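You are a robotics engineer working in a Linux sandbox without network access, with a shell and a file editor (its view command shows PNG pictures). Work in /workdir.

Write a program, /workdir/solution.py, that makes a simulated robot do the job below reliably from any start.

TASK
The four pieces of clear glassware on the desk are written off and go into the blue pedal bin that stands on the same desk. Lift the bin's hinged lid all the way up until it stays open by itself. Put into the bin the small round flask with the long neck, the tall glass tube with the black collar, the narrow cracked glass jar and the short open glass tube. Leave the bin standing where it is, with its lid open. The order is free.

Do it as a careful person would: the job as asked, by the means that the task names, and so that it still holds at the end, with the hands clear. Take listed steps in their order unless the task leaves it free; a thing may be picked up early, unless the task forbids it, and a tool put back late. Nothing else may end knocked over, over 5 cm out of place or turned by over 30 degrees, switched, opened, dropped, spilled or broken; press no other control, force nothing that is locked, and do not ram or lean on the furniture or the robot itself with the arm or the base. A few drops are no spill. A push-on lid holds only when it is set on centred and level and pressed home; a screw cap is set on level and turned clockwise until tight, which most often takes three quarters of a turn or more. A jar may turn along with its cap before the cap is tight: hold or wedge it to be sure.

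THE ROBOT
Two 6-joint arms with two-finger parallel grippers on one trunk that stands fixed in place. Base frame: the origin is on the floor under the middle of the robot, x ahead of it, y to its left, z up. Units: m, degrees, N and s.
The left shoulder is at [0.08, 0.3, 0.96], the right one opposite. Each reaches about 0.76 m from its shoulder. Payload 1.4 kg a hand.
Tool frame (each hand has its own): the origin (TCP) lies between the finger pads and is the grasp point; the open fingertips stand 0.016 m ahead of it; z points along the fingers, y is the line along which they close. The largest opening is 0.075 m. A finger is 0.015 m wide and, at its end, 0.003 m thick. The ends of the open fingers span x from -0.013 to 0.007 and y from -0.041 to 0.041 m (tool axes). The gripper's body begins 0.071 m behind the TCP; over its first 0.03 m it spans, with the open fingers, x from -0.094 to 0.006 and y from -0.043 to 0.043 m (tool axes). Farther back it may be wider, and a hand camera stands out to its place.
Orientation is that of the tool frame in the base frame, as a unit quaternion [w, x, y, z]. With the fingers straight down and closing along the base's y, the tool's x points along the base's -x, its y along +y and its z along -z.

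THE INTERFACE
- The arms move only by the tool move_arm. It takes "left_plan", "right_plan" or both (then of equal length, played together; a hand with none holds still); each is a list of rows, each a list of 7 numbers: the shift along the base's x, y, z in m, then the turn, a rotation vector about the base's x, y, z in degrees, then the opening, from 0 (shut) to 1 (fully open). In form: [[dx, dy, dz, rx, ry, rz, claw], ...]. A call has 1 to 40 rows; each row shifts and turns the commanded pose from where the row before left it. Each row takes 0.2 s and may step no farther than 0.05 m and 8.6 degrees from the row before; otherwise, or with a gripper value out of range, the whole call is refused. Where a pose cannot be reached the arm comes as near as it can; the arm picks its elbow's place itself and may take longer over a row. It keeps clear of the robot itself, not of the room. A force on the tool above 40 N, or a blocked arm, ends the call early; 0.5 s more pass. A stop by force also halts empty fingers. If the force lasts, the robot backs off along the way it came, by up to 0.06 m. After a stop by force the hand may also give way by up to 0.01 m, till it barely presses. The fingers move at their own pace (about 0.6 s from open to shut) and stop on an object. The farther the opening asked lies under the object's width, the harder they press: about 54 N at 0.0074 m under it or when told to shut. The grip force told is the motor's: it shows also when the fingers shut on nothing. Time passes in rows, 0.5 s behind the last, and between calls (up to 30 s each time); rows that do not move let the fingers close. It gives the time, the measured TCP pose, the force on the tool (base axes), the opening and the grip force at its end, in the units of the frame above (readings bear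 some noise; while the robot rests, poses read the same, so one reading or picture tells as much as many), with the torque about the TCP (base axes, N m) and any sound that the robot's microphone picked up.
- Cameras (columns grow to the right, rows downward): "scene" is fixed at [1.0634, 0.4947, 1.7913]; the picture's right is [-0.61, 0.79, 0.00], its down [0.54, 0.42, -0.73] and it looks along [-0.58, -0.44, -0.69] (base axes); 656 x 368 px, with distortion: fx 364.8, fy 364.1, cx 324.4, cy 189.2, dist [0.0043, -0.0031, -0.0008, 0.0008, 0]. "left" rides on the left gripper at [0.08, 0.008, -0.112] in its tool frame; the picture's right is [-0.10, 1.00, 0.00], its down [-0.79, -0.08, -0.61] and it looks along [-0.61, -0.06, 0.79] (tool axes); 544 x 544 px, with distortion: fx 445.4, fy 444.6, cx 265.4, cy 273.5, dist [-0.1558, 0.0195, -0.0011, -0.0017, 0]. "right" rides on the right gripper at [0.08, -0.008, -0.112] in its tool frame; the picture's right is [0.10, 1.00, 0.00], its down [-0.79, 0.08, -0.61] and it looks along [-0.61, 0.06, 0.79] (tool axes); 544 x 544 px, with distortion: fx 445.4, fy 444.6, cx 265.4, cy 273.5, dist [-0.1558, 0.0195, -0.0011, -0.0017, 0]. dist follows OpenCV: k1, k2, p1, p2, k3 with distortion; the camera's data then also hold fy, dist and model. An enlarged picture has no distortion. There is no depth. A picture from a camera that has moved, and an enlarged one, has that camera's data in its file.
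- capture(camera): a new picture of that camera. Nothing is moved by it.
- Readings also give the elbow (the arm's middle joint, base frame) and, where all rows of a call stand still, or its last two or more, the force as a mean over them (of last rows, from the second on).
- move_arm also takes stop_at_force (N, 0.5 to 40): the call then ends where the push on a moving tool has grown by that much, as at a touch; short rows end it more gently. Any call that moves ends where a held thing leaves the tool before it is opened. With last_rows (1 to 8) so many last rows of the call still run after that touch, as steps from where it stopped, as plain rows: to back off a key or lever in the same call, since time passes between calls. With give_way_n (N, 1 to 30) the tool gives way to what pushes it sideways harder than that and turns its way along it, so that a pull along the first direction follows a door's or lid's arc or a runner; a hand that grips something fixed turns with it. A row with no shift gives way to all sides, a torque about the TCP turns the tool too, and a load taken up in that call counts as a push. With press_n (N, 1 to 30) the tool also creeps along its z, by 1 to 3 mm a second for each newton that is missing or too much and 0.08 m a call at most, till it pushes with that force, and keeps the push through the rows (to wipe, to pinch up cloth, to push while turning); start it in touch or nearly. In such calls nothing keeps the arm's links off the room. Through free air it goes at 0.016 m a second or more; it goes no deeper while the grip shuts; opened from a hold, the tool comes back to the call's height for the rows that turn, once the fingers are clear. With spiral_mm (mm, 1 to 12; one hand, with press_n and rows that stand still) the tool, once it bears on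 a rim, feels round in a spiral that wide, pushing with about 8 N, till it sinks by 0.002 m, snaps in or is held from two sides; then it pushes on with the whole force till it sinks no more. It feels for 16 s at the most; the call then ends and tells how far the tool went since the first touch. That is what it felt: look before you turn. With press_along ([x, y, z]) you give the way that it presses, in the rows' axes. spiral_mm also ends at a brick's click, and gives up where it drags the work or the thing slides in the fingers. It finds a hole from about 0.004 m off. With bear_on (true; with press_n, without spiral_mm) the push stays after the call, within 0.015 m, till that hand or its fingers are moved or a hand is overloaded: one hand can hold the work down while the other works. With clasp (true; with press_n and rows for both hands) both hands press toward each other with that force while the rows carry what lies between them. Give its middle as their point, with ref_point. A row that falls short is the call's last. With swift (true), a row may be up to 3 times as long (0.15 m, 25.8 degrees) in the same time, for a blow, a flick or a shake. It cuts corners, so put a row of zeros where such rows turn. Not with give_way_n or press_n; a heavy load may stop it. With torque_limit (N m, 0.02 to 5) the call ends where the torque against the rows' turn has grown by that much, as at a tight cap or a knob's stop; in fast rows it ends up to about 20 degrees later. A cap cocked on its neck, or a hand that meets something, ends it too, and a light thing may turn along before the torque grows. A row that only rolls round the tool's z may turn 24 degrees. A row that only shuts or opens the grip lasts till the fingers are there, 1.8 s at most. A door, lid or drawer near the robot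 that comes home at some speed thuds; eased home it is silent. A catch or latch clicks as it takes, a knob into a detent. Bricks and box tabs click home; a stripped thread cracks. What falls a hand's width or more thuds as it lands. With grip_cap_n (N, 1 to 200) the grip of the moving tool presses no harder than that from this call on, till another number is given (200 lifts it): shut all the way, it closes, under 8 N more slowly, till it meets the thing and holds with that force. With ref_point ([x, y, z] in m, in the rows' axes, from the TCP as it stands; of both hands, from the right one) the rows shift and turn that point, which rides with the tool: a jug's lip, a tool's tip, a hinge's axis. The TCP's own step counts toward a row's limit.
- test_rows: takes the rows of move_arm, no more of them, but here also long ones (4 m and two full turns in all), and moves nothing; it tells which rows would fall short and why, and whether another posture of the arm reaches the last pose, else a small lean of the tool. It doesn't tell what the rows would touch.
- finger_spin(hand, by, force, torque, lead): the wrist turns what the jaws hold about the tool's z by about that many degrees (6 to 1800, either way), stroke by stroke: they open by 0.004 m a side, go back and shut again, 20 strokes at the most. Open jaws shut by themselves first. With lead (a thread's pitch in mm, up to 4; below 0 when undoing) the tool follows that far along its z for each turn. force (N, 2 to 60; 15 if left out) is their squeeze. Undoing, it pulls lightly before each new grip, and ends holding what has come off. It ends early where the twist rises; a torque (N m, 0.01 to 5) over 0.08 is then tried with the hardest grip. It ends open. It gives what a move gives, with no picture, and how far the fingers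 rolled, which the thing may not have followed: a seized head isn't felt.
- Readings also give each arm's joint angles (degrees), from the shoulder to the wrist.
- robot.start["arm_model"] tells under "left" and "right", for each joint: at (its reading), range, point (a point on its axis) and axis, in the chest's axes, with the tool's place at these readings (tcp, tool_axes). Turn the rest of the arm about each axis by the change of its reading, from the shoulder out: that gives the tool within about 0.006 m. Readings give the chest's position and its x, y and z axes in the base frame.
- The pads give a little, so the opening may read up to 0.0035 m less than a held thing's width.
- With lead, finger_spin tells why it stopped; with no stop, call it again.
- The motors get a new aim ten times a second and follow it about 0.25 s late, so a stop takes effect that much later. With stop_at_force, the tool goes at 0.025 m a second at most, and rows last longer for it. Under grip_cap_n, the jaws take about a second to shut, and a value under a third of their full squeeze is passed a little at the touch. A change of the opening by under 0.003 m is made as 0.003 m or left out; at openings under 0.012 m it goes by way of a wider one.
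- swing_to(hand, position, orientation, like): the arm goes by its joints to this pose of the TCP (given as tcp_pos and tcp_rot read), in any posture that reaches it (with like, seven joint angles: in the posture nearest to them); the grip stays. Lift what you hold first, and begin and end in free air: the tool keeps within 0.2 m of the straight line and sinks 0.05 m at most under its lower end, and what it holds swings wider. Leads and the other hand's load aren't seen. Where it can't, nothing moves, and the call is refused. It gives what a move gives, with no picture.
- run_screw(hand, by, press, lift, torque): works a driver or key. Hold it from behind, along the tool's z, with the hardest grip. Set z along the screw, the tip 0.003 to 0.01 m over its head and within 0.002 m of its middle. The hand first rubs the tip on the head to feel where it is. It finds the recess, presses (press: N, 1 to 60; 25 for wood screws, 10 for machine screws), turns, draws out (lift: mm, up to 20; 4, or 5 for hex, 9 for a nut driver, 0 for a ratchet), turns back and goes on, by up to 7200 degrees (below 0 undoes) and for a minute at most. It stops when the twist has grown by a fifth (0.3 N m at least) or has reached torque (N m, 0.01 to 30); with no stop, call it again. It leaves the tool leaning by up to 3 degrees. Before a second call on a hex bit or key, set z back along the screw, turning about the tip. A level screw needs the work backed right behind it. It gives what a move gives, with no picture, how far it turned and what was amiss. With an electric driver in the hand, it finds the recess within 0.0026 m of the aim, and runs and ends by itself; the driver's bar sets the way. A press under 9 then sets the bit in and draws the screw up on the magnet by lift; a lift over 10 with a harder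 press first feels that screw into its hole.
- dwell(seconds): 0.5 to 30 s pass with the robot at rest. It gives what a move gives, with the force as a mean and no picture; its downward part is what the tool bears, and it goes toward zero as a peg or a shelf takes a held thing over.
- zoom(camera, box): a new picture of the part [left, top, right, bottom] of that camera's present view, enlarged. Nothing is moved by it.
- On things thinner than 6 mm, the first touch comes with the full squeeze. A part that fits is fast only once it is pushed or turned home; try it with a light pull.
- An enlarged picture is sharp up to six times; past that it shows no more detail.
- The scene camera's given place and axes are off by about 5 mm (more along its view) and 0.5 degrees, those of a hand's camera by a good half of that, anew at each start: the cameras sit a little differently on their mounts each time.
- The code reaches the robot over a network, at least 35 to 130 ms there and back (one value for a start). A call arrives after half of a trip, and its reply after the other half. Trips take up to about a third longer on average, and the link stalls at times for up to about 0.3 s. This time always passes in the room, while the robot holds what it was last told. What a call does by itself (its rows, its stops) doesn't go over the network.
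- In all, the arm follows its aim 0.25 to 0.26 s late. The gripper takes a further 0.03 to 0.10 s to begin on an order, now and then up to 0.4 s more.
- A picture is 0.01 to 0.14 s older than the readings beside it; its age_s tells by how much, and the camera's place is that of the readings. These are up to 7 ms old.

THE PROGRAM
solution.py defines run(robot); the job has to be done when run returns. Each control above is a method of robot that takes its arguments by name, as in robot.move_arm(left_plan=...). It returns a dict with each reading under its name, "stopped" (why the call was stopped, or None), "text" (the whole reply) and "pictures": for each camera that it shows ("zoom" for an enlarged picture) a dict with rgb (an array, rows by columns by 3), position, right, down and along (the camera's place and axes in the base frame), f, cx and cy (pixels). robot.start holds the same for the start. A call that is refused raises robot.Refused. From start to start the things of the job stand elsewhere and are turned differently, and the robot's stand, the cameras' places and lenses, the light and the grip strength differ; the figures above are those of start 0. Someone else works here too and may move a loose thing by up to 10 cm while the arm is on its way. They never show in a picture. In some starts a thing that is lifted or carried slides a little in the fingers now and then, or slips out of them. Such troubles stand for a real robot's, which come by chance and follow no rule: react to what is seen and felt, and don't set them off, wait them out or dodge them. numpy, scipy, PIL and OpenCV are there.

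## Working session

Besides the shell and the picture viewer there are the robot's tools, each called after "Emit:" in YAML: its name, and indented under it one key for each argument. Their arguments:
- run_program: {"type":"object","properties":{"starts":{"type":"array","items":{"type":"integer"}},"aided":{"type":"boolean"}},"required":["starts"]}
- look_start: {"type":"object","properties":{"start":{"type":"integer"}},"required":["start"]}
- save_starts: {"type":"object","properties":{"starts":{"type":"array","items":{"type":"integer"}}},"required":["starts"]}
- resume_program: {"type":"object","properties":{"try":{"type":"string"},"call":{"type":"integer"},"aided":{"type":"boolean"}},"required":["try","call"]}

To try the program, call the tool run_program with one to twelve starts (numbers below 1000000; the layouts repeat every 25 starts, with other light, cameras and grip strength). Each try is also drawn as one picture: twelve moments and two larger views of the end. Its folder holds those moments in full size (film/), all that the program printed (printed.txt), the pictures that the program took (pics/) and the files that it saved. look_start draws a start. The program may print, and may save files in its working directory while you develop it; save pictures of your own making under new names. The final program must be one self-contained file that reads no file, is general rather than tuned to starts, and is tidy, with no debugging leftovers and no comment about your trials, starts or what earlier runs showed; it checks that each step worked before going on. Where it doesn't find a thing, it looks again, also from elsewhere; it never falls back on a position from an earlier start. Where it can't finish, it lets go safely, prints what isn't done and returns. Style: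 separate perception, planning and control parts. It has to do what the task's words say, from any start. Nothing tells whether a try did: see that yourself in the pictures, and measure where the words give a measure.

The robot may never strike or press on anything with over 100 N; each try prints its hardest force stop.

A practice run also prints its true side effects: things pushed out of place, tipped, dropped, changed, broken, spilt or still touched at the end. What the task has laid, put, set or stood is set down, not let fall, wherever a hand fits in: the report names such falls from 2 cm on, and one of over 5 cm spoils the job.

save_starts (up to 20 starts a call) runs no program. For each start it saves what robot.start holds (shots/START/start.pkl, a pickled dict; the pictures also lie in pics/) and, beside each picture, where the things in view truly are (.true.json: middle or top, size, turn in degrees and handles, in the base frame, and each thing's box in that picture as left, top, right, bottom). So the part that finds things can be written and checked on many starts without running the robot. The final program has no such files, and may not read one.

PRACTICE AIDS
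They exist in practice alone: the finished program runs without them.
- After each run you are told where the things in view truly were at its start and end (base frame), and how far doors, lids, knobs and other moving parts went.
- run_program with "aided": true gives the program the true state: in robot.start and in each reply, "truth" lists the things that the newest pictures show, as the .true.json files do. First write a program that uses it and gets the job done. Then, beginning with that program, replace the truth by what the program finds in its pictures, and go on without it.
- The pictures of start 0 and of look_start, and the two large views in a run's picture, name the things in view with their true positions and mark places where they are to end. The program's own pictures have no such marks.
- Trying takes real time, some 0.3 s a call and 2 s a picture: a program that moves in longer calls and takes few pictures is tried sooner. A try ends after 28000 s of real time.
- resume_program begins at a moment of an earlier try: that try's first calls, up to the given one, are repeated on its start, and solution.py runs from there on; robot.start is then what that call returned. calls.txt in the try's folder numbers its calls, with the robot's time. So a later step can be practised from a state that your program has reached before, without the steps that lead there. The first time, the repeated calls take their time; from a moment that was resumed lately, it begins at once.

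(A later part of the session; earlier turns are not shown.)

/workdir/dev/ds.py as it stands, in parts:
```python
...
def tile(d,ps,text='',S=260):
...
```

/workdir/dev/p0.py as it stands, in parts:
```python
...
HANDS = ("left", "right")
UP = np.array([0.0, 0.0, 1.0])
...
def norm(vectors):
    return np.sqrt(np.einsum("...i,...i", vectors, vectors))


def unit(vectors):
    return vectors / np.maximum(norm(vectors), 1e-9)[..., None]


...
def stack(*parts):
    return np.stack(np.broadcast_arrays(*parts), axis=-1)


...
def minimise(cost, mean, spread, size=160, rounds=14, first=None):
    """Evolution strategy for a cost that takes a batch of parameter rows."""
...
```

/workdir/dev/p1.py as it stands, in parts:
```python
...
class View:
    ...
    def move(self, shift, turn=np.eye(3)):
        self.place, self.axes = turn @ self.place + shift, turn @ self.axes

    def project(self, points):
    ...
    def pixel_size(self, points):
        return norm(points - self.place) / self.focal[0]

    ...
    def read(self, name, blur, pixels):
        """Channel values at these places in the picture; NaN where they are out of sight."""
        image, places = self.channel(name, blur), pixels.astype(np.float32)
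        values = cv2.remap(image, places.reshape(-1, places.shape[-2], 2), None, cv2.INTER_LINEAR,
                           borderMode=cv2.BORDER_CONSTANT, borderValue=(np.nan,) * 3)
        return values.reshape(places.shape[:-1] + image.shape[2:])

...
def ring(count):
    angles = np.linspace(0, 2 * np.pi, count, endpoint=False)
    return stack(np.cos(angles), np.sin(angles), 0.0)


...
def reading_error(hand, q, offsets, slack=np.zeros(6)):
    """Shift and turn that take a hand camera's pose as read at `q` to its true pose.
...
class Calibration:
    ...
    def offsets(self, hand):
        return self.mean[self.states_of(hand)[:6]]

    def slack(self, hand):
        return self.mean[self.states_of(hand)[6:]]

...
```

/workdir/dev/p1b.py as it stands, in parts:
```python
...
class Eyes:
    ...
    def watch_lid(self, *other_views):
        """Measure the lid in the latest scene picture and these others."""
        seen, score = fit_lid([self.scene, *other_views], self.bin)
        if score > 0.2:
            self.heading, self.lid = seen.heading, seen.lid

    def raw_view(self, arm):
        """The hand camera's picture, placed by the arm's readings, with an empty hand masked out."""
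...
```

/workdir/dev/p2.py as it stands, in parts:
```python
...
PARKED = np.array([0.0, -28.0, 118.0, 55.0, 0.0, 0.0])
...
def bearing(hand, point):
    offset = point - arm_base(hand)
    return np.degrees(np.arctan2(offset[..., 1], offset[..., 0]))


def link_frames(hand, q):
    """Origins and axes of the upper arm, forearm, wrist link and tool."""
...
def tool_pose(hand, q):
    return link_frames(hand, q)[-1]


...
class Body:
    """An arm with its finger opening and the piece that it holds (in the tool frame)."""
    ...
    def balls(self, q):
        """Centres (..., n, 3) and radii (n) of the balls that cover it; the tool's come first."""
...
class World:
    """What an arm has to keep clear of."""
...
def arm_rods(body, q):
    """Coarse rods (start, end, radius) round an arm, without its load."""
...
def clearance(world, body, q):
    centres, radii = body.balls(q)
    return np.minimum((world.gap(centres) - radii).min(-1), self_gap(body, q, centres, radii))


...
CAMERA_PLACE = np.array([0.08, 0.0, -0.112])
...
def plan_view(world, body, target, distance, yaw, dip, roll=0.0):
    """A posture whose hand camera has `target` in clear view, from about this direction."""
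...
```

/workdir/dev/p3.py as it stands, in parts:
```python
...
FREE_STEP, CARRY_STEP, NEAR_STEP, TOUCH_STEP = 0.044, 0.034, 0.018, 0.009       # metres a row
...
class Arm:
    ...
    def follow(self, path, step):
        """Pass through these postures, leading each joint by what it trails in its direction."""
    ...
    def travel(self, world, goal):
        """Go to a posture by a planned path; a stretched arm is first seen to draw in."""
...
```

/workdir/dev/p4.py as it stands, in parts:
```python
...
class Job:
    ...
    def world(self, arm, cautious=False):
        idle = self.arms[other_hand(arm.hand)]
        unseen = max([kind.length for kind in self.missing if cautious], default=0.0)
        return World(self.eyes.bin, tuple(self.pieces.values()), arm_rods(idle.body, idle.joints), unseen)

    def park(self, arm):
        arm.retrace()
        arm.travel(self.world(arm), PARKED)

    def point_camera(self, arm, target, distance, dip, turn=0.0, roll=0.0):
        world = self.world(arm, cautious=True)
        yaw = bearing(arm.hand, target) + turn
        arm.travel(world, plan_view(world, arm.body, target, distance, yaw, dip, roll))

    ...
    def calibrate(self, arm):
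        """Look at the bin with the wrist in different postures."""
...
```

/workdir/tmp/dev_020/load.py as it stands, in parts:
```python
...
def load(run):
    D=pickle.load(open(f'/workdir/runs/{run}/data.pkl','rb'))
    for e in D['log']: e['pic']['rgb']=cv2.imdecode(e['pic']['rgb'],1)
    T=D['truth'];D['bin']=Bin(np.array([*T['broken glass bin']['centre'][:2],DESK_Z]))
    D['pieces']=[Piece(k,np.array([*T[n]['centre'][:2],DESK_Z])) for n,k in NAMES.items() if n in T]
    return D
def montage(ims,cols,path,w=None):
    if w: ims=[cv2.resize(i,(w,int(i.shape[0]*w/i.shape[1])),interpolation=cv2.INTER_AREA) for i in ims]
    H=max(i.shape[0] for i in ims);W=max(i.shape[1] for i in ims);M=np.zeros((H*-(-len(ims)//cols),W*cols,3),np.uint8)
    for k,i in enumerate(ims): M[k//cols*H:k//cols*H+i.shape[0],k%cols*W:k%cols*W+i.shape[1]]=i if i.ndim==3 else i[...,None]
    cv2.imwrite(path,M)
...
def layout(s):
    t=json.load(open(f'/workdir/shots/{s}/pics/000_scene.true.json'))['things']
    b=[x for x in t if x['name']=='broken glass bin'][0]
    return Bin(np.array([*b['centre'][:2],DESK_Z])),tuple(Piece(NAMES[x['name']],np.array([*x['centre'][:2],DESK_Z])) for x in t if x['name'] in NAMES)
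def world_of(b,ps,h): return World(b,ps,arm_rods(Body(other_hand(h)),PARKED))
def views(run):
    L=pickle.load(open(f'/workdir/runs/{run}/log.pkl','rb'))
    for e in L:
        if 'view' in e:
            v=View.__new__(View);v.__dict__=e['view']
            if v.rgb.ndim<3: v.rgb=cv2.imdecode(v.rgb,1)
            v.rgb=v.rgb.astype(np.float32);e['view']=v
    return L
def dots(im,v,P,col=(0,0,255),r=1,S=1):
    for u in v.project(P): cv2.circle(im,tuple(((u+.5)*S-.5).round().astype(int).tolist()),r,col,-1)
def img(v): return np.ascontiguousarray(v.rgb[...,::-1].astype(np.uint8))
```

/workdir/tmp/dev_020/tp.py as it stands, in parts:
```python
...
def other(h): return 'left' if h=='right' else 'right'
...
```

```bash
cd /workdir; grep -v "fit#\|slide err\|watch" runs/033_start10/printed.txt | cut -c1-210 | head -60
```

```text
   found [('ta', 1.41), ('cr', 1.14), ('sh', 1.08), ('sh', 1.08), ('fl', 1.02), ('sh', 0.75)] missing []
   bin r body 45/49 [-0.2  0.   0.2  0.7  0.4  1.9] [643, 42, 730]
   bin r body 43/44 [-0.5 -0.1  0.4  0.5 -0.9  1. ] [639, 49, 730]
   bin r body 46/47 [-0.4  0.   0.5 -0.  -1.3  1.2] [640, 52, 731]
   bin l body 43/48 [-0.2  0.1  0.2  0.5  0.1  5.2] [639, 54, 731]
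   bin l body 44/45 [0.5 0.5 0.  0.4 1.3 6.2] [640, 51, 731]
   bin l body 37/46 [ 0.7  0.3 -0.1  0.8  1.6  6.1] [639, 53, 731]
LID right call 23 T 50
   shut 0.0 30.6
ROUTE cracked jar left 52.0 0.001 None call 37 T 92
   bin l rim 57/72 [ 0.6  0.2 -0.2  1.   1.8  6.4] [639, 51, 731]
   bin l rim 33/90 [ 0.6  0.3 -0.2  1.   1.8  6.4] [639, 51, 732]
   bin l rim 47/55 [ 0.5  0.3 -0.1  0.9  2.   6.5] [639, 52, 731]
   bin l rim 25/33 [ 0.5  0.3 -0.1  0.9  2.   6.5] [639, 51, 731]
   peek#11 []
   shut 0.034 30.3
   load open 34.0 over 0 slant 56
   load open 34.0 over -1 slant 54
   PROBE 0 0 h 69.9 miss [1, 0, 1] [43 55 38 54] [ 5.8 10.2 12.4 15.5] err [-3, -3, 1] bin [640, 50] lag [-0.1 -0.6  1.5 -0.8 -0.1  0.1] [4.0, -1.3, 1.0]
   PROBE 0 1 h 50.3 miss [0, 0, 4] [43 55 54 53] [1.9 2.7 5.  9.5] err [-3, -3, 1] bin [640, 50] lag [-0.1  0.9 -1.1  0.6 -0.2  0.1] [9.3, -5.2, 2.3]
   PROBE 0 2 h 49.3 miss [0, 1, 6] [43 55 54 53] [2.4 3.3 4.9 9.1] err [-3, -3, 0] bin [640, 50] lag [-0.1 -0.2  1.6 -1.2  0.  -0.3] [-3.0, 1.5, -0.4]
   PROBE 0 3 h 50.3 miss [0, 1, 10] [55 43 54 53] [2.9 3.4 4.4 8.6] err [-3, -4, 0] bin [640, 50] lag [ 0.   1.2 -0.5  0.2  0.4  0.1] [-8.1, 4.5, -0.7]
   PROBE 0 4 h 52.5 miss [3, 0, 14] [55 54 43 53] [4.2 4.9 5.8 8.7] err [-2, -3, 0] bin [640, 50] lag [-0.1  0.2  2.1 -0.8  0.3  0. ] [-6.0, 3.3, 0.7]
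   load open 34.0 over 0 slant 57
   PROBE 1 0 h 62.2 miss [-1, 0, -8] [43 55 54 38] [ 4.9  5.   8.5 11.3] err [-3, 1, 2] bin [640, 50] lag [ 0.  -0.  -1.3  0.7  0.   0. ] [4.3, -2.3, 0.3]
   PROBE 1 1 h 50.4 miss [1, -1, 3] [43 55 54 64] [3.2 3.9 5.  8.6] err [-2, 1, 0] bin [640, 50] lag [ 0.  -2.   4.6 -2.4 -0.1  0. ] [-7.0, 2.8, -0.3]
   PROBE 1 2 h 54.7 miss [-1, 0, 10] [43 55 54 38] [ 1.8  4.2  7.8 11. ] err [-3, 0, 1] bin [640, 50] lag [ 0.   1.   0.  -0.5 -0.1  0.1] [-4.5, 1.8, -0.9]
   PROBE 1 3 h 52.8 miss [2, -1, 11] [55 54 43 53] [3.6 4.4 5.9 8.2] err [-3, 0, 0] bin [640, 50] lag [ 0.   0.2  1.2 -0.1  0.2 -0.2] [-7.3, 2.7, 0.5]
   PROBE 1 4 h 52.4 miss [1, -1, 13] [55 54 43 53] [3.1 3.8 5.6 7.8] err [-3, 0, -2] bin [640, 50] lag [ 0.   1.2 -0.1  0.2  0.1  0.1] [-6.2, 3.4, 2.4]
   load open 33.8 over 3 slant 57
   LOW crack h 55 plan 49 miss [1, -1, 13] gap [55 43 54] [4, 5, 5] site [52, 6] q [-23.  68.  22.  41. -22. -33.] F [0.5, -1.2, 2.5] err [-5, 3, 3] tilt 12 call 107
Trouble: the cracked jar has stopped 56 mm from where it was to stand
   load open 33.5 over -0 slant 58
   LOW crack h 54 plan 47 miss [2, -1, 15] gap [55 54 43] [4, 6, 6] site [52, 6] q [-23.  68.  22.  41. -23. -33.] F [-0.8, 0.2, 0.6] err [-5, 0, 0] tilt 12 call 125
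Trouble: the cracked jar has stopped 54 mm from where it was to stand
   load open 33.5 over -0 slant 57
   LOW crack h 53 plan 46 miss [2, -1, 14] gap [55 54 43] [5, 6, 7] site [35, -46] q [-24.  69.  20.  41.  22.  32.] F [3.8, -1.3, 2.2] err [-2, -4, 2] tilt 12 call 142
   bin l rim 24/32 [ 0.4  0.3 -0.   0.8  2.   6.6] [639, 52, 731]
   peek#24 [('cr', [30, -41, -1], 0, [-2, 0, 0])]
ROUTE flask right 52.0 0.032 [ 0.539 -0.173  0.731] call 153 T 347
   shut 0.0138 30.9
   load open 13.8 over 31 slant 51
   load open 13.8 over 32 slant 52
   LOW flask h -2 plan 4 miss [2, 1, 4] F [-3.1, -1.0, 3.0] err [-1, 1, -1] tilt 1 call 173
ROUTE flask left 52.0 0.007 None call 179 T 392
   shut 0.0135 30.6
   load open 13.5 over 10 slant 51
   load open 13.5 over 11 slant 52
   LOW flask h 222 plan 28 miss [-6, -3, 109] gap [44 45 46] [-14, -10, 1] site [100, -24] q [-22.  55.  18.  39. -18. -32.] F [-9.7, 5.3, 16.3] err [-1, -1, -7] tilt 27 call 200
Trouble: the flask has stopped 223 mm from where it was to stand
   BIN moved 12.4 [651, 44]
Trouble: the bin has been moved
   load open 13.5 over 11 slant 52
   LOW flask h 0 plan 3 miss [3, -3, 12] F [-7.6, 7.1, 4.1] err [-5, -1, 2] tilt 2 call 212
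   bin l rim 30/32 [ 0.4  0.3 -0.   0.8  2.1  6.6] [650, 45, 731]
   peek#42 [('cr', [32, -39, -1], 1, [-1, 2, 0])]
ROUTE flask left 62.0 0.001 None call 223 T 485
   bin l rim 50/67 [ 0.5  0.3 -0.1  0.8  2.   6.6] [650, 45, 731]
   bin l rim 30/90 [ 0.3  0.3 -0.   0.8  1.9  6.6] [650, 45, 731]
   bin l rim 52/55 [ 0.3  0.3 -0.1  0.8  1.9  6.6] [650, 45, 731]
```

```bash
cd /workdir && grep -v "fit#\|slide err\|watch" runs/033_start3/printed.txt | cut -c1-210 | head -75
```

```text
   found [('ta', 1.41), ('sh', 1.18), ('cr', 1.1), ('fl', 0.96), ('sh', 0.76), ('cr', 0.71)] missing []
   bin r body 47/48 [ 0.4 -0.2 -0.2 -0.8 -1.4  0.7] [592, 5, 730]
   bin r body 43/45 [ 0.3 -0.1  0.1 -1.6 -1.7  0.4] [593, 8, 731]
   bin r body 48/50 [ 0.3  0.   0.2 -1.8 -1.8  0.5] [594, 10, 731]
   bin l body 46/47 [ 0.7  0.5  0.7  1.7 -2.2 -0.4] [592, 11, 731]
   bin l body 44/45 [ 1.1  0.3  0.3  2.6 -1.7  0.1] [590, 13, 731]
   bin l body 33/46 [ 1.1  0.2  0.2  2.9 -1.6  0. ] [590, 13, 731]
LID right call 22 T 48
   shut 0.0 11.4
ROUTE short tube left 52.0 0.001 None call 35 T 89
   bin l rim 53/72 [ 1.1  0.2  0.1  2.8 -1.5  0.2] [590, 13, 731]
   bin l rim 39/90 [ 0.9  0.3  0.1  2.9 -1.6  0.1] [590, 13, 731]
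   bin l rim 44/55 [ 0.9  0.3  0.2  2.7 -1.4  0.3] [590, 13, 731]
   bin l rim 35/37 [ 0.9  0.4  0.2  2.8 -1.4  0.2] [590, 13, 731]
   peek#11 []
   shut 0.0329 27.7
   load open 32.9 over 3 slant 55
   load open 32.9 over 3 slant 53
   PROBE 0 0 h 55.9 miss [-1, 1, -2] [43 63 23 62] [ 3.9 12.  12.2 14.4] err [2, 10, 2] bin [590, 1] lag [ 0.1  0.5 -1.2  0.6  0.3 -0. ] [-2.8, 1.3, 0.9]
   PROBE 0 1 h 46.6 miss [-2, -1, 5] [43 63 23 64] [3.2 7.  8.8 9.5] err [2, 10, 1] bin [590, 1] lag [ 0.2  1.4 -1.7  0.7  0.   0.1] [-13.3, 4.8, -0.2]
   PROBE 0 2 h 48.7 miss [-1, -2, 10] [43 63 23 64] [ 4.7  7.6  8.9 10.2] err [2, 10, 2] bin [590, 1] lag [ 0.2  1.2 -0.5  0.2  0.  -0. ] [4.5, -3.4, 3.5]
   PROBE 0 3 h 49.1 miss [1, -3, 13] [43 63 23 64] [6.4 6.6 9.  9.4] err [3, 9, 0] bin [590, 1] lag [ 0.2  1.1  0.1  0.2 -0.1 -0. ] [-10.5, 4.5, 0.8]
   load open 32.4 over -5 slant 53
   PROBE 1 0 h 43.0 miss [-2, 1, -8] [43 63 64 62] [ 4.1  7.7  9.9 12.3] err [3, 7, 2] bin [590, 1] lag [ 0.  -1.2  1.2 -1.2 -0.   0.1] [6.4, -4.7, 2.0]
   PROBE 1 1 h 41.0 miss [0, 0, 5] [43 63 64 23] [ 3.2  7.6  9.2 10.7] err [2, 7, 1] bin [590, 1] lag [ 0.   0.7 -0.3  0.1  0.1  0.2] [3.2, -2.0, 1.7]
   PROBE 1 2 h 42.8 miss [3, 0, 10] [43 63 64 53] [ 5.   7.   8.8 11.6] err [2, 8, 0] bin [590, 1] lag [-0.1  0.6  0.4  0.2  0.1 -0.3] [-14.8, 6.4, -1.8]
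   PROBE 1 3 h 41.9 miss [1, -1, 12] [43 63 64 23] [ 5.8  6.3  8.  10.6] err [1, 7, 0] bin [590, 1] lag [ 0.   1.1 -0.2  0.3 -0.1 -0.1] [-9.8, 4.1, 0.2]
   load open 32.2 over -8 slant 52
   LOW short h 41 plan 32 miss [3, -1, 16] gap [63 23 43] [7, 7, 7] site [26, -50] q [-28.  65.  27.  48.  26.  43.] F [-10.1, 4.8, 0.1] err [2, 6, 1] tilt 12 call 102
   bin l rim 14/37 [ 0.9  0.4  0.2  2.8 -1.4  0.2] [590, 13, 731]
   peek#22 [('sh', [6, -32, 1], 0, [-4, 17, 1])]
ROUTE cracked jar left 44.0 0.007 None call 113 T 271
   shut 0.0345 28.8
   load open 34.5 over 6 slant 44
   load open 34.5 over 4 slant 46
   STOP stopped in row 6 (left hand): the arm was blocked (forearm on something outside); the comm call 137
Trouble: the left arm stopped: stopped in row 6 (left hand): the arm was blocked (forearm on something outside); the commanded pose is now the measured one
   load open 32.2 over -7 slant 48
   LOW crack h 37 plan 29 miss [3, -2, 15] gap [23 62 63] [4, 6, 7] site [-22, -82] q [-27.  65.  28.  49.  40.  40.] F [7.2, -3.4, 4.0] err [2, 10, 3] tilt 5 call 157
   bin l rim 34/35 [ 0.8  0.4  0.2  2.7 -1.4  0.3] [590, 13, 731]
   peek#32 [('sh', [8, -35, 2], 0, [-3, 12, 2]), ('cr', [-36, -74, 0], 0, [0, 12, 0])]
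ROUTE flask left 52.0 0.007 None call 168 T 396
   shut 0.015 29.9
   load open 15.0 over 9 slant 52
   load open 15.0 over 9 slant 53
   LOW flask h 211 plan 12 miss [-8, -1, 49] gap [44 43 45] [7, 7, 8] site [81, -15] q [-29.  50.  22.  48. -27. -38.] F [-9.7, 7.0, 7.8] err [2, 9, 7] tilt 23 call 189
Trouble: the flask has stopped 211 mm from where it was to stand
   load open 15.0 over 8 slant 51
   LOW flask h 195 plan 11 miss [-11, -3, 86] gap [43 44 45] [-3, 8, 10] site [79, -15] q [-29.  49.  27.  46. -26. -38.] F [-8.2, 7.1, 18.3] err [4, 11, -5] tilt 22 call 196
Trouble: the flask has stopped 196 mm from where it was to stand
   load open 14.7 over 9 slant 52
   LOW flask h 200 plan 12 miss [-9, -2, 64] gap [43 44 45] [0, 9, 11] site [78, -14] q [-29.  49.  25.  47. -27. -38.] F [-11.7, 8.6, 9.1] err [2, 11, -3] tilt 21 call 205
Trouble: the flask has stopped 200 mm from where it was to stand
   load open 14.5 over 8 slant 53
   LOW flask h 0 plan 3 miss [4, -6, 11] F [5.8, -6.8, 3.9] err [2, 4, 2] tilt 2 call 214
   bin l rim 34/36 [ 0.8  0.4  0.2  2.8 -1.4  0.3] [590, 13, 731]
   peek#45 [('sh', [10, -35, 1], 1, [-1, 13, 1]), ('cr', [-37, -73, 1], 1, [0, 12, 2])]
ROUTE flask left 62.0 0.007 None call 225 T 534
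   shut 0.0136 29.9
   STOP stopped in row 5 (left hand): the held thing left the tool; the commanded pose is now the  call 242
Trouble: the flask has slipped out
   found [('fl', 0.98), ('fl', -0.17)] missing []
ROUTE flask left 52.0 0.007 None call 250 T 576
   shut 0.0138 30.1
   load open 13.8 over 7 slant 51
   load open 13.6 over 6 slant 55
   LOW flask h 197 plan 11 miss [-10, -3, 38] gap [43 22 44] [0, 12, 13] site [73, -16] q [-29.  50.  24.  48. -27. -39.] F [-10.3, 7.2, 6.2] err [3, 13, 5] tilt 21 call 269
Trouble: the flask has stopped 197 mm from where it was to stand
   load open 13.3 over -1 slant 56
   heard thud call 278
   STOP stopped in row 6 (left hand): the held thing left the tool; the commanded pose is now the  call 278
Trouble: the flask has slipped out
   bin l rim 37/39 [ 0.8  0.4  0.1  2.8 -1.4  0.3] [590, 13, 731]
   peek#63 [('sh', [7, -35, 2], 1, [-3, 14, 2]), ('cr', [-38, -73, 2], 1, [-1, 12, 2]), ('fl', [67, 18, 1], 1, [-3, 14, 1])]
ROUTE tall tube with the collar right 52.0 0.007 None call 286 T 672
```

```bash
cd /workdir && cat dev/mv.py; cat > dev/t.py <<'EOF'
exec(open('/workdir/dev/load.py').read())
def rimtool(h,q,foot,r,z):
    tcp,R=tool_pose(h,q);P=(foot+z*UP+r*ring(1440)-tcp)@R;d=norm(P-[.085,0,-.118]);k=d.argmin();return P[k]*1e3,d[k]*1e3,k/4
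for run,foot,calls in (('033_start3',[.590,.013,.731],(186,187,188,189,195,196,204,205,268,269)),('033_start10',[.639,.052,.731],(198,199,200))):
    M=pickle.load(open(f'/workdir/runs/{run}/moves.pkl','rb'))
    for m in M:
        if m['call']+1 in calls or m['call'] in calls:
            p,d,a=rimtool(m['hand'],m['joints'],np.array(foot),.114,.345);tcp,R=tool_pose(m['hand'],m['joints']);c=tcp+R@[.085,0,-.118]-foot
            print(run[-2:],m['call'],'goal',m['goal'].round(),'q',m['joints'].round(1),'rim in tool',p.round(),'d %.0f'%d,'cam out %.0f over %.0f'%(norm(c[:2])*1e3-114,c[2]*1e3-345),'up',R[2].round(2),m['force'])
EOF
OPENBLAS_NUM_THREADS=1 python3 dev/t.py; ls runs/033_start3/film | head -20; ls runs | tr '\n' ' '
```

```text
exec(open('/workdir/dev/load.py').read())
M=pickle.load(open(f'/workdir/runs/{sys.argv[1]}/moves.pkl','rb'));a,b=map(int,sys.argv[2:4])
np.set_printoptions(precision=1)
for m in M:
    if a<=m['call']<=b:
        miss=(tool_pose(m['hand'],m['joints'])[0]-tool_pose(m['hand'],m['goal'])[0])*1e3
        print(m['call'],m['hand'][0],'L' if m['load'] else ' ','%.3f'%m['step'],'q',m['joints'].round(),'lag',m['aims'][-1]-m['read'],'miss',miss.round(),'F',np.array(m['force']).round())
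t3 186 goal [-31.  24.  34.  56.  -7. -35.] q [-31.   24.   35.6  55.9  -7.4 -34.9] rim in tool [139.  71.  56.] d 195 cam out 126 over 149 up [-0.77 -0.47 -0.43] [-3.8, 2.9, -7.1]
t3 187 goal [-28.  50.  25.  45. -26. -37.] q [-28.3  49.9  23.4  47.2 -24.6 -36.7] rim in tool [ 105.    8. -123.] d 22 cam out -15 over 17 up [-0.82 -0.35 -0.46] [5.2, -2.4, 7.2]
t3 188 goal [-29.  53.  27.  46. -29. -38.] q [-28.7  50.1  22.3  47.7 -26.9 -37.7] rim in tool [ 108.    9. -123.] d 25 cam out -16 over 20 up [-0.82 -0.35 -0.45] [-9.7, 7.0, 7.8]
t3 194 goal [-28.  50.  24.  47. -25. -38.] q [-28.   49.2  25.   47.1 -23.2 -37.4] rim in tool [ 104.    8. -121.] d 20 cam out -13 over 16 up [-0.8  -0.36 -0.48] [4.4, -3.1, 7.1]
t3 195 goal [-29.  56.  29.  46. -30. -38.] q [-28.7  48.7  26.9  46.4 -25.9 -38.1] rim in tool [  99.    6. -124.] d 16 cam out -12 over 11 up [-0.81 -0.34 -0.48] [-8.2, 7.1, 18.3]
t3 203 goal [-28.  50.  24.  46. -26. -38.] q [-28.2  49.5  24.4  47.3 -24.9 -38.2] rim in tool [ 104.    8. -123.] d 22 cam out -15 over 16 up [-0.81 -0.36 -0.47] [-0.7, 0.5, 2.1]
t3 204 goal [-29.  54.  27.  46. -30. -38.] q [-28.9  49.3  25.3  46.8 -26.9 -37.9] rim in tool [ 101.    7. -124.] d 19 cam out -14 over 13 up [-0.82 -0.34 -0.47] [-11.7, 8.6, 9.1]
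t3 267 goal [-28.  50.  25.  46. -27. -38.] q [-28.4  50.3  21.7  48.4 -25.4 -38.1] rim in tool [ 108.   10. -121.] d 26 cam out -15 over 21 up [-0.81 -0.36 -0.46] [-8.1, 4.1, 0.0]
t3 268 goal [-29.  53.  26.  46. -30. -39.] q [-28.9  49.9  23.8  48.2 -27.1 -38.7] rim in tool [ 102.    7. -123.] d 19 cam out -13 over 14 up [-0.81 -0.34 -0.47] [-10.3, 7.2, 6.2]
10 197 goal [-23.  22.  35.  56.  -4. -29.] q [-23.4  22.6  35.2  56.9  -3.9 -28.9] rim in tool [140.  55.  88.] d 221 cam out 158 over 154 up [-0.81 -0.41 -0.42] [9.2, -3.9, 8.8]
10 198 goal [-21.  51.  24.  38. -15. -30.] q [-21.4  51.2  23.3  38.9 -14.6 -29.7] rim in tool [ 101.    7. -119.] d 17 cam out -7 over 16 up [-0.85 -0.37 -0.38] [-10.0, 3.6, -3.7]
10 199 goal [-22.  60.  24.  39. -21. -31.] q [-22.2  54.8  18.2  38.7 -17.9 -32.1] rim in tool [ 101.    6. -132.] d 22 cam out -19 over 12 up [-0.85 -0.4  -0.35] [-9.7, 5.3, 16.3]
00_0s.png
01_55s.png
02_85s.png
03_144s.png
04_233s.png
05_299s.png
06_419s.png
07_502s.png
08_576s.png
09_654s.png
10_739s.png
11_798s.png
002_start1 004_start3 005_start3 006_start3 007_start3 008_start3 009_start3 010_start3 011_start3 012_start3 013_start3 014_start3 015_start0 015_start1 015_start2 015_start4 015_start5 015_start6 016_start3 017_start0 018_start2 018_start3 019_start0 019_start10 020_start53 020_start54 020_start60 020_start61 021_start3 022_start54 023_start54 024_start54 025_start28 025_start29 026_start29 027_start29 028_start29 029_start29 030_start29 031_start0 031_start10 032_start0 032_start10 032_start28 032_start29 033_start10 033_start3 
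```

```bash
cd /workdir && python3 -c "
import cv2,glob
for f in sorted(glob.glob('runs/033_start3/film/*'))[:1]: print(cv2.imread(f).shape)
"; ls runs/004_start3/pics runs/005_start3/pics runs/002_start1/pics 2>/dev/null | grep png | head -60 | tr '\n' ' '; ls /workdir /workdir/dev
```

```text
(400, 640, 3)
000_left.png 000_right.png 000_scene.png 000_left.png 000_right.png 000_scene.png 000_left.png 000_right.png 000_scene.png 001_zoom.png 002_zoom.png 003_zoom.png 004_zoom.png 005_zoom.png /workdir:
bak
dev
m.png
mk
mont.py
pics
runs
shots
show.sh
solution.py
start0
tmp

/workdir/dev:
base.py
bundle.py
cal.py
cal2.py
cal3.py
cal4.py
cal5.py
collect.py
deep.py
deep2.py
ds.py
e.py
e1.py
e2.py
e3.py
ed.py
evalcal.py
fing.py
fits.py
load.py
mv.py
net.py
ov.py
p0.py
p1.py
p1b.py
p2.py
p3.py
p4.py
search.py
seq.py
show.py
strips.py
t.py
t2.py
tg.py
tp.py
truth_eyes.py
x.py
x2.py
y.py
z.py
zoomset.py
```

View /workdir/runs/033_start3/film/06_419s.png

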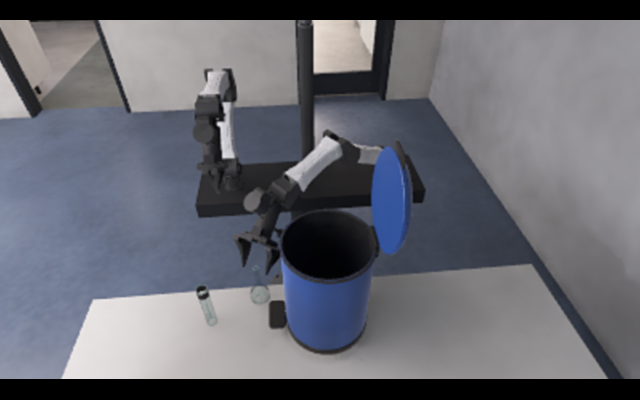

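```bash
cd /workdir && cat > dev/y.py <<'EOF'

import pickle
_run=run
def run(robot):
    if not robot.start.get('truth'): return _run(robot)
    job=Job(robot);e=job.eyes;OUT=[]
    def shot(arm,other,tag):
        v=e.raw_view(arm);v.move(*reading_error(arm.hand,arm.read_joints,e.calibration.offsets(arm.hand),e.calibration.slack(arm.hand)))
        OUT.append(dict(tag=tag,view={**v.__dict__,'channels':{}},q=other.joints,hand=other.hand,opening=other.opening))
    try:
        for arm in job.arms.values(): arm.follow(np.linspace(arm.joints,PARKED,30),FREE_STEP);arm.trail=[]
        job.watch_lid()
        for h in HANDS[::-1]: job.calibrate(job.arms[h])
        L,R=job.arms['left'],job.arms['right']
        for q,what in POSES:
            with suppress(Failed):
                job.park(R);L.travel(job.world(L),np.array(q,float));fr=link_frames('left',L.joints)
                target=fr[3][0]+fr[3][1]@[.07,0,-.118] if what=='cam' else fr[2][0]
                for dip,turn in ((0,25),(30,20)) if what=='cam' else ((0,20),):
                    with suppress(Failed): job.point_camera(R,target,.2 if what=='cam' else .28,dip,turn);shot(R,L,what)
    finally: pickle.dump(OUT,open('log.pkl','wb'));print(len(OUT))
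POSES=[((-30,5,75,70,0,0),'cam'),((-30,5,75,70,0,90),'cam'),((-30,5,75,70,0,45),'cam'),((-30,-15,85,20,0,90),'cam'),((-30,-15,85,20,0,0),'cam'),((-30,-15,85,20,-60,0),'cam'),((-35,5,80,42,-25,-35),'arm'),((-35,5,80,42,25,35),'arm')]
EOF
cat > dev/t.py <<'EOF'
exec(open('/workdir/dev/load.py').read())
exec(open('/workdir/dev/y.py').read().split('\n')[-2])
b,ps=layout(9)
for q,what in POSES:
    q=np.array(q,float);fr=link_frames('left',q);target=fr[3][0]+fr[3][1]@[.07,0,-.118] if what=='cam' else fr[2][0]
    o='%s %s cl %.3f'%(q,target,clearance(world_of(b,ps,'left'),Body('left'),q));w=World(b,ps,arm_rods(Body('left'),q))
    for dip,turn in ((0,25),(30,20)):
        try:
            r=plan_view(w,Body('right'),target,.2,bearing('right',target)+turn,dip);t,R=tool_pose('right',r);d=t+R@CAMERA_PLACE-target;o+=' | %.2f %s'%(norm(d),(unit(d)@fr[3][1]).round(1))
        except Failed: o+=' | no'
    print(o)
EOF
OPENBLAS_NUM_THREADS=1 python3 dev/t.py
```

```text
[-30.   5.  75.  70.   0.   0.] [0.265 0.182 1.162] cl 0.064 | 0.25 [-0.1 -1.   0.1] | 0.27 [-0.3 -0.9 -0.2]
[-30.   5.  75.  70.   0.  90.] [0.407 0.231 1.219] cl 0.028 | 0.36 [-1.   0.1  0. ] | 0.36 [-1.   0.2  0. ]
[-30.   5.  75.  70.   0.  45.] [0.33  0.237 1.179] cl 0.030 | 0.30 [-0.5 -0.8  0. ] | 0.33 [-0.7 -0.7 -0.1]
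[-30. -15.  85.  20.   0.  90.] [0.363 0.257 1.355] cl 0.205 | 0.38 [-0.8 -0.3  0.6] | 0.38 [-1.  -0.2  0.2]
[-30. -15.  85.  20.   0.   0.] [0.306 0.158 1.241] cl 0.190 | 0.24 [ 0.1 -1.   0.2] | 0.26 [-0.1 -1.   0.1]
[-30. -15.  85.  20. -60.   0.] [0.306 0.206 1.241] cl 0.194 | 0.23 [ 0.1 -0.9 -0.4] | 0.26 [-0.  -0.8 -0.6]
[-35.   5.  80.  42. -25. -35.] [0.291 0.138 1.304] cl 0.020 | 0.26 [ 0.5 -0.9 -0.2] | 0.26 [ 0.5 -0.9 -0.2]
[-35.   5.  80.  42.  25.  35.] [0.291 0.138 1.304] cl 0.088 | 0.26 [-0.5 -0.6  0.6] | 0.26 [-0.5 -0.6  0.6]
```

```bash
cd /workdir && sed -i 's/^POSES=.*/POSES=[((-30,0,75,70,0,0),"cam"),((-30,0,75,70,0,-90),"cam"),((-30,0,75,70,0,-45),"cam"),((-30,-15,85,20,0,-90),"cam"),((-30,-15,85,20,-60,0),"cam"),((-30,-15,85,20,60,0),"cam"),((-35,0,80,42,-25,-35),"arm"),((-20,15,40,42,25,35),"arm"),((-20,15,40,42,-25,-35),"arm")]/' dev/y.py && ./mk && cat dev/y.py >> solution.py && sed -i 's/^        self.debug = .*$//' solution.py
```

```text
2192 solution.py
```

Emit:
run_program:
  starts: [9]
  aided: true

```text
start 9: the program ran to its end; ended at 176 s after 71 calls; force stops 0; side effects: glass bin lid was not taken as far as it goes; picture: runs/034_start9/film.png
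truly, at the start (base frame, m): broken glass bin lid middle [0.59, 0.149, 1.093], turned to -0.0 degrees (shut 0.0, open 94.0); cracked jar middle [0.579, 0.375, 0.792], turned 105.0 degrees; broken glass bin middle [0.59, 0.15, 0.902], turned 0.0 degrees; volumetric flask middle [0.49, -0.146, 0.81], turned 32.0 degrees; corrosion tube middle [0.611, 0.499, 0.785], turned 23.0 degrees; viscometer tube middle [0.656, -0.028, 0.815], turned -33.0 degrees; broken glass bin pedal middle [0.59, 0.0, 0.769], turned to -0.0 degrees (shut 0.0, open 6.0)
truly, at the end (base frame, m): broken glass bin lid middle [0.59, 0.149, 1.093], turned to -0.0 degrees (shut 0.0, open 94.0); cracked jar middle [0.579, 0.375, 0.792], turned 105.0 degrees; broken glass bin middle [0.59, 0.15, 0.902], turned 0.0 degrees; volumetric flask middle [0.49, -0.146, 0.81], turned 32.0 degrees; corrosion tube middle [0.611, 0.499, 0.785], turned 23.0 degrees; viscometer tube middle [0.656, -0.028, 0.815], turned -33.0 degrees
truly, parts that move: broken glass bin lid turns from 0 (shut) to 94 (open) degrees: -0 at the start, -0 to -0 on the way, -0 at the end; broken glass bin pedal turns from 0 (shut) to 6 (open) degrees: -0 at the start, -0 to -0 on the way, -0 at the end
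15
```

```bash
cd /workdir && cat > dev/t.py <<'EOF'
exec(open('/workdir/dev/load.py').read())
L=views('034_start9');ims=[]
for n,e in enumerate(L):
    v=e['view'];fr=link_frames('left',e['q']);t,R=fr[3]
    if e['tag']!='cam': continue
    c=v.project(t+R@[.07,0,-.118]);S=3;im=img(v);im=(255*(im/255.)**.55).astype(np.uint8)
    im=cv2.resize(im,None,fx=S,fy=S,interpolation=cv2.INTER_CUBIC);cen,rad=Body('left').balls(e['q'])
    for k in range(39,44):
        u=(v.project(cen[k])+.5)*S;cv2.circle(im,tuple(u.astype(int).tolist()),int(rad[k]/v.pixel_size(cen[k])*S),(0,0,255),1)
    dots(im,v,np.array([t+R@[.08,.008,-.112]]),(0,255,0),3,S)
    im=np.pad(im,((300,300),(300,300),(0,0)));c=(c*S+300).astype(int);im=im[c[1]-190:c[1]+190,c[0]-200:c[0]+200].copy()
    d=unit(v.place-t-R@[.08,0,-.118])@R;cv2.putText(im,'%d %s'%(n,d.round(1)),(5,15),0,.5,(0,255,255));ims.append(im)
montage(ims,4,'/tmp/m.png')
EOF
OPENBLAS_NUM_THREADS=1 python3 dev/t.py
```

```text
(no output)
```

View /tmp/m.png

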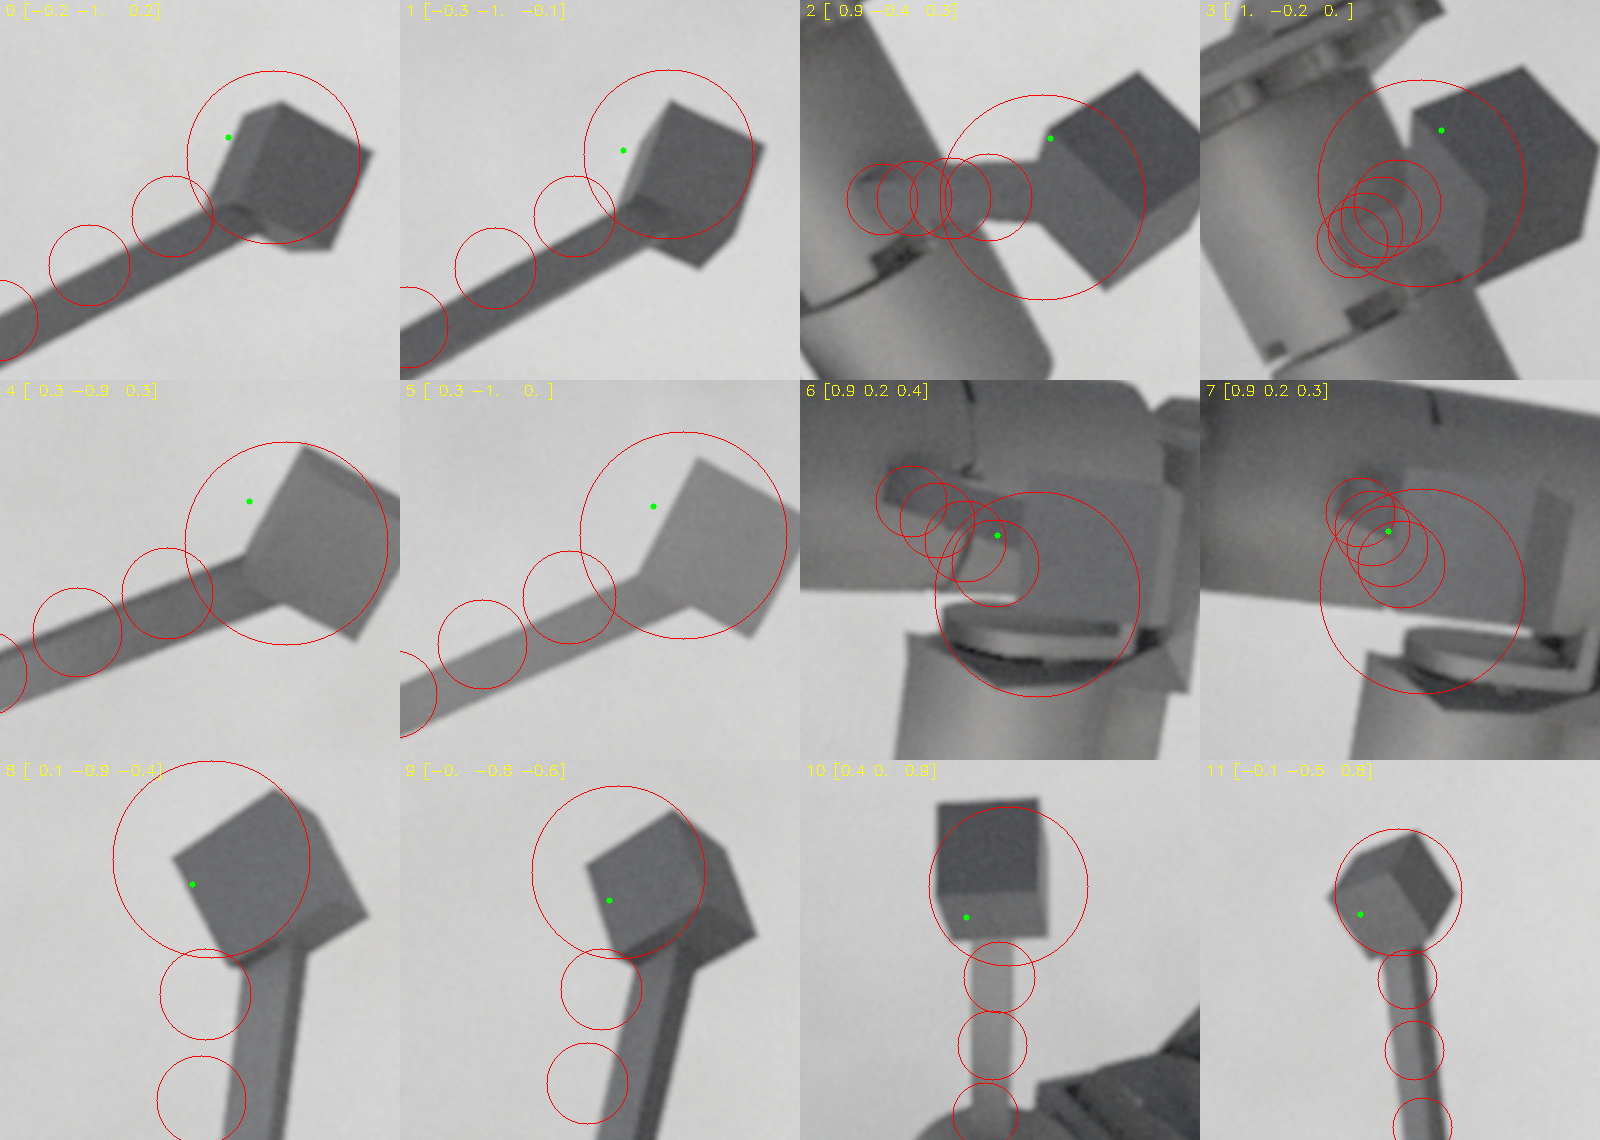

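```bash
cd /workdir && cat > dev/t.py <<'EOF'
exec(open('/workdir/dev/load.py').read())
from scipy.spatial import ConvexHull
L=views('034_start9');A=Rotation.from_matrix(np.array([[-.10,1,0],[-.79,-.08,-.61],[-.61,-.06,.79]]).T).as_matrix();S8=stack(*np.meshgrid([-1,1],[-1,1],[-1,1])).reshape(-1,3)
def corners(e,p):
    t,R=tool_pose('left',e['q']);return t+p[6:9]+(np.array([.08,.008,-.112])+(p[:3]+S8*p[3:6])@A.T)@R.T
def outline(v,C):
    u=v.project(C);h=ConvexHull(u).vertices;a,b=u[h],np.roll(u[h],-1,0);n=unit((b-a)[:,::-1]*[-1,1]);w=norm(b-a)
    s=np.array([.2,.5,.8])[:,None,None];return (a+s*(b-a)).reshape(-1,2),np.tile(n,(3,1)),np.tile(w/w.sum()/3,3)
def score(e,p,w):
    v=e['view'];P,N,W=outline(v,corners(e,p));r=v.read('shade',.6*w,(P+w*N)[None])-v.read('shade',.6*w,(P-w*N)[None]);return (np.nan_to_num(r[0]).clip(0,1.2)*W).sum()
E=[L[k] for k in (0,1,2,3,4,5,8,9,10,11)];p=np.array([0,0,-.013,.011,.011,.011,0,0,0])
for w,sp in ((5,.003),(2.5,.001),(1.3,.0005)): p,c=minimise(lambda P:np.array([-sum(score(e,x,w) for e in E) for x in P]),p,[sp]*3+[sp/4]*3+[sp]*3,size=48,rounds=14);print(p*1e3,c)
for e in E:
    d,c=minimise(lambda P:np.array([-score(e,p+np.r_[0,0,0,[x[2]]*3,e['view'].axes[:,:2]@x[:2]],1.3) for x in P]),np.zeros(3),[.0015,.0015,.0005],size=36,rounds=10);print((d*1e3).round(1),end=' ')
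ims=[]
for e in L[12:]:
    v=e['view'];S=2;im=img(v);im=(255*(im/255.)**.6).astype(np.uint8);im=cv2.resize(im,None,fx=S,fy=S,interpolation=cv2.INTER_CUBIC);cen,rad=Body('left').balls(e['q']);cen=cen+p[6:9]
    for k in range(len(rad)-13,len(rad)):
        u=(v.project(cen[k])+.5)*S;cv2.circle(im,tuple(u.astype(int).tolist()),int(rad[k]/((cen[k]-v.place)@v.axes[:,2])*445*S),(0,0,255),1)
    ims.append(im[:800,100:1000][::-1,::-1])
montage(ims,3,'/tmp/m.png',w=660)
EOF
OPENBLAS_NUM_THREADS=1 python3 dev/t.py
```

```text
[ 1.161  1.099 -8.306 10.063 10.359 10.157 -5.428  3.336  1.274] -8.533714681353258
[ 0.597  1.462 -8.231 10.031 10.086 10.217 -5.752  1.139  0.959] -7.0532806629412885
[ 0.594  0.892 -8.07  10.213  9.993 10.236 -5.751  0.879  1.383] -4.717968457399416
[-0.1  0.8 -0. ] [-0.2  1.5  0.1] [ 0.2 -0.4  0.2] [-1.  -0.4  0.1] [ 1.2  0.4 -0.2] [ 0.  -0.1 -0.1] [1.  1.7 0.3] [-0.5  0.2  0.2] [-0.  -4.   0.1] [ 0.1 -1.8 -0.3] 
```

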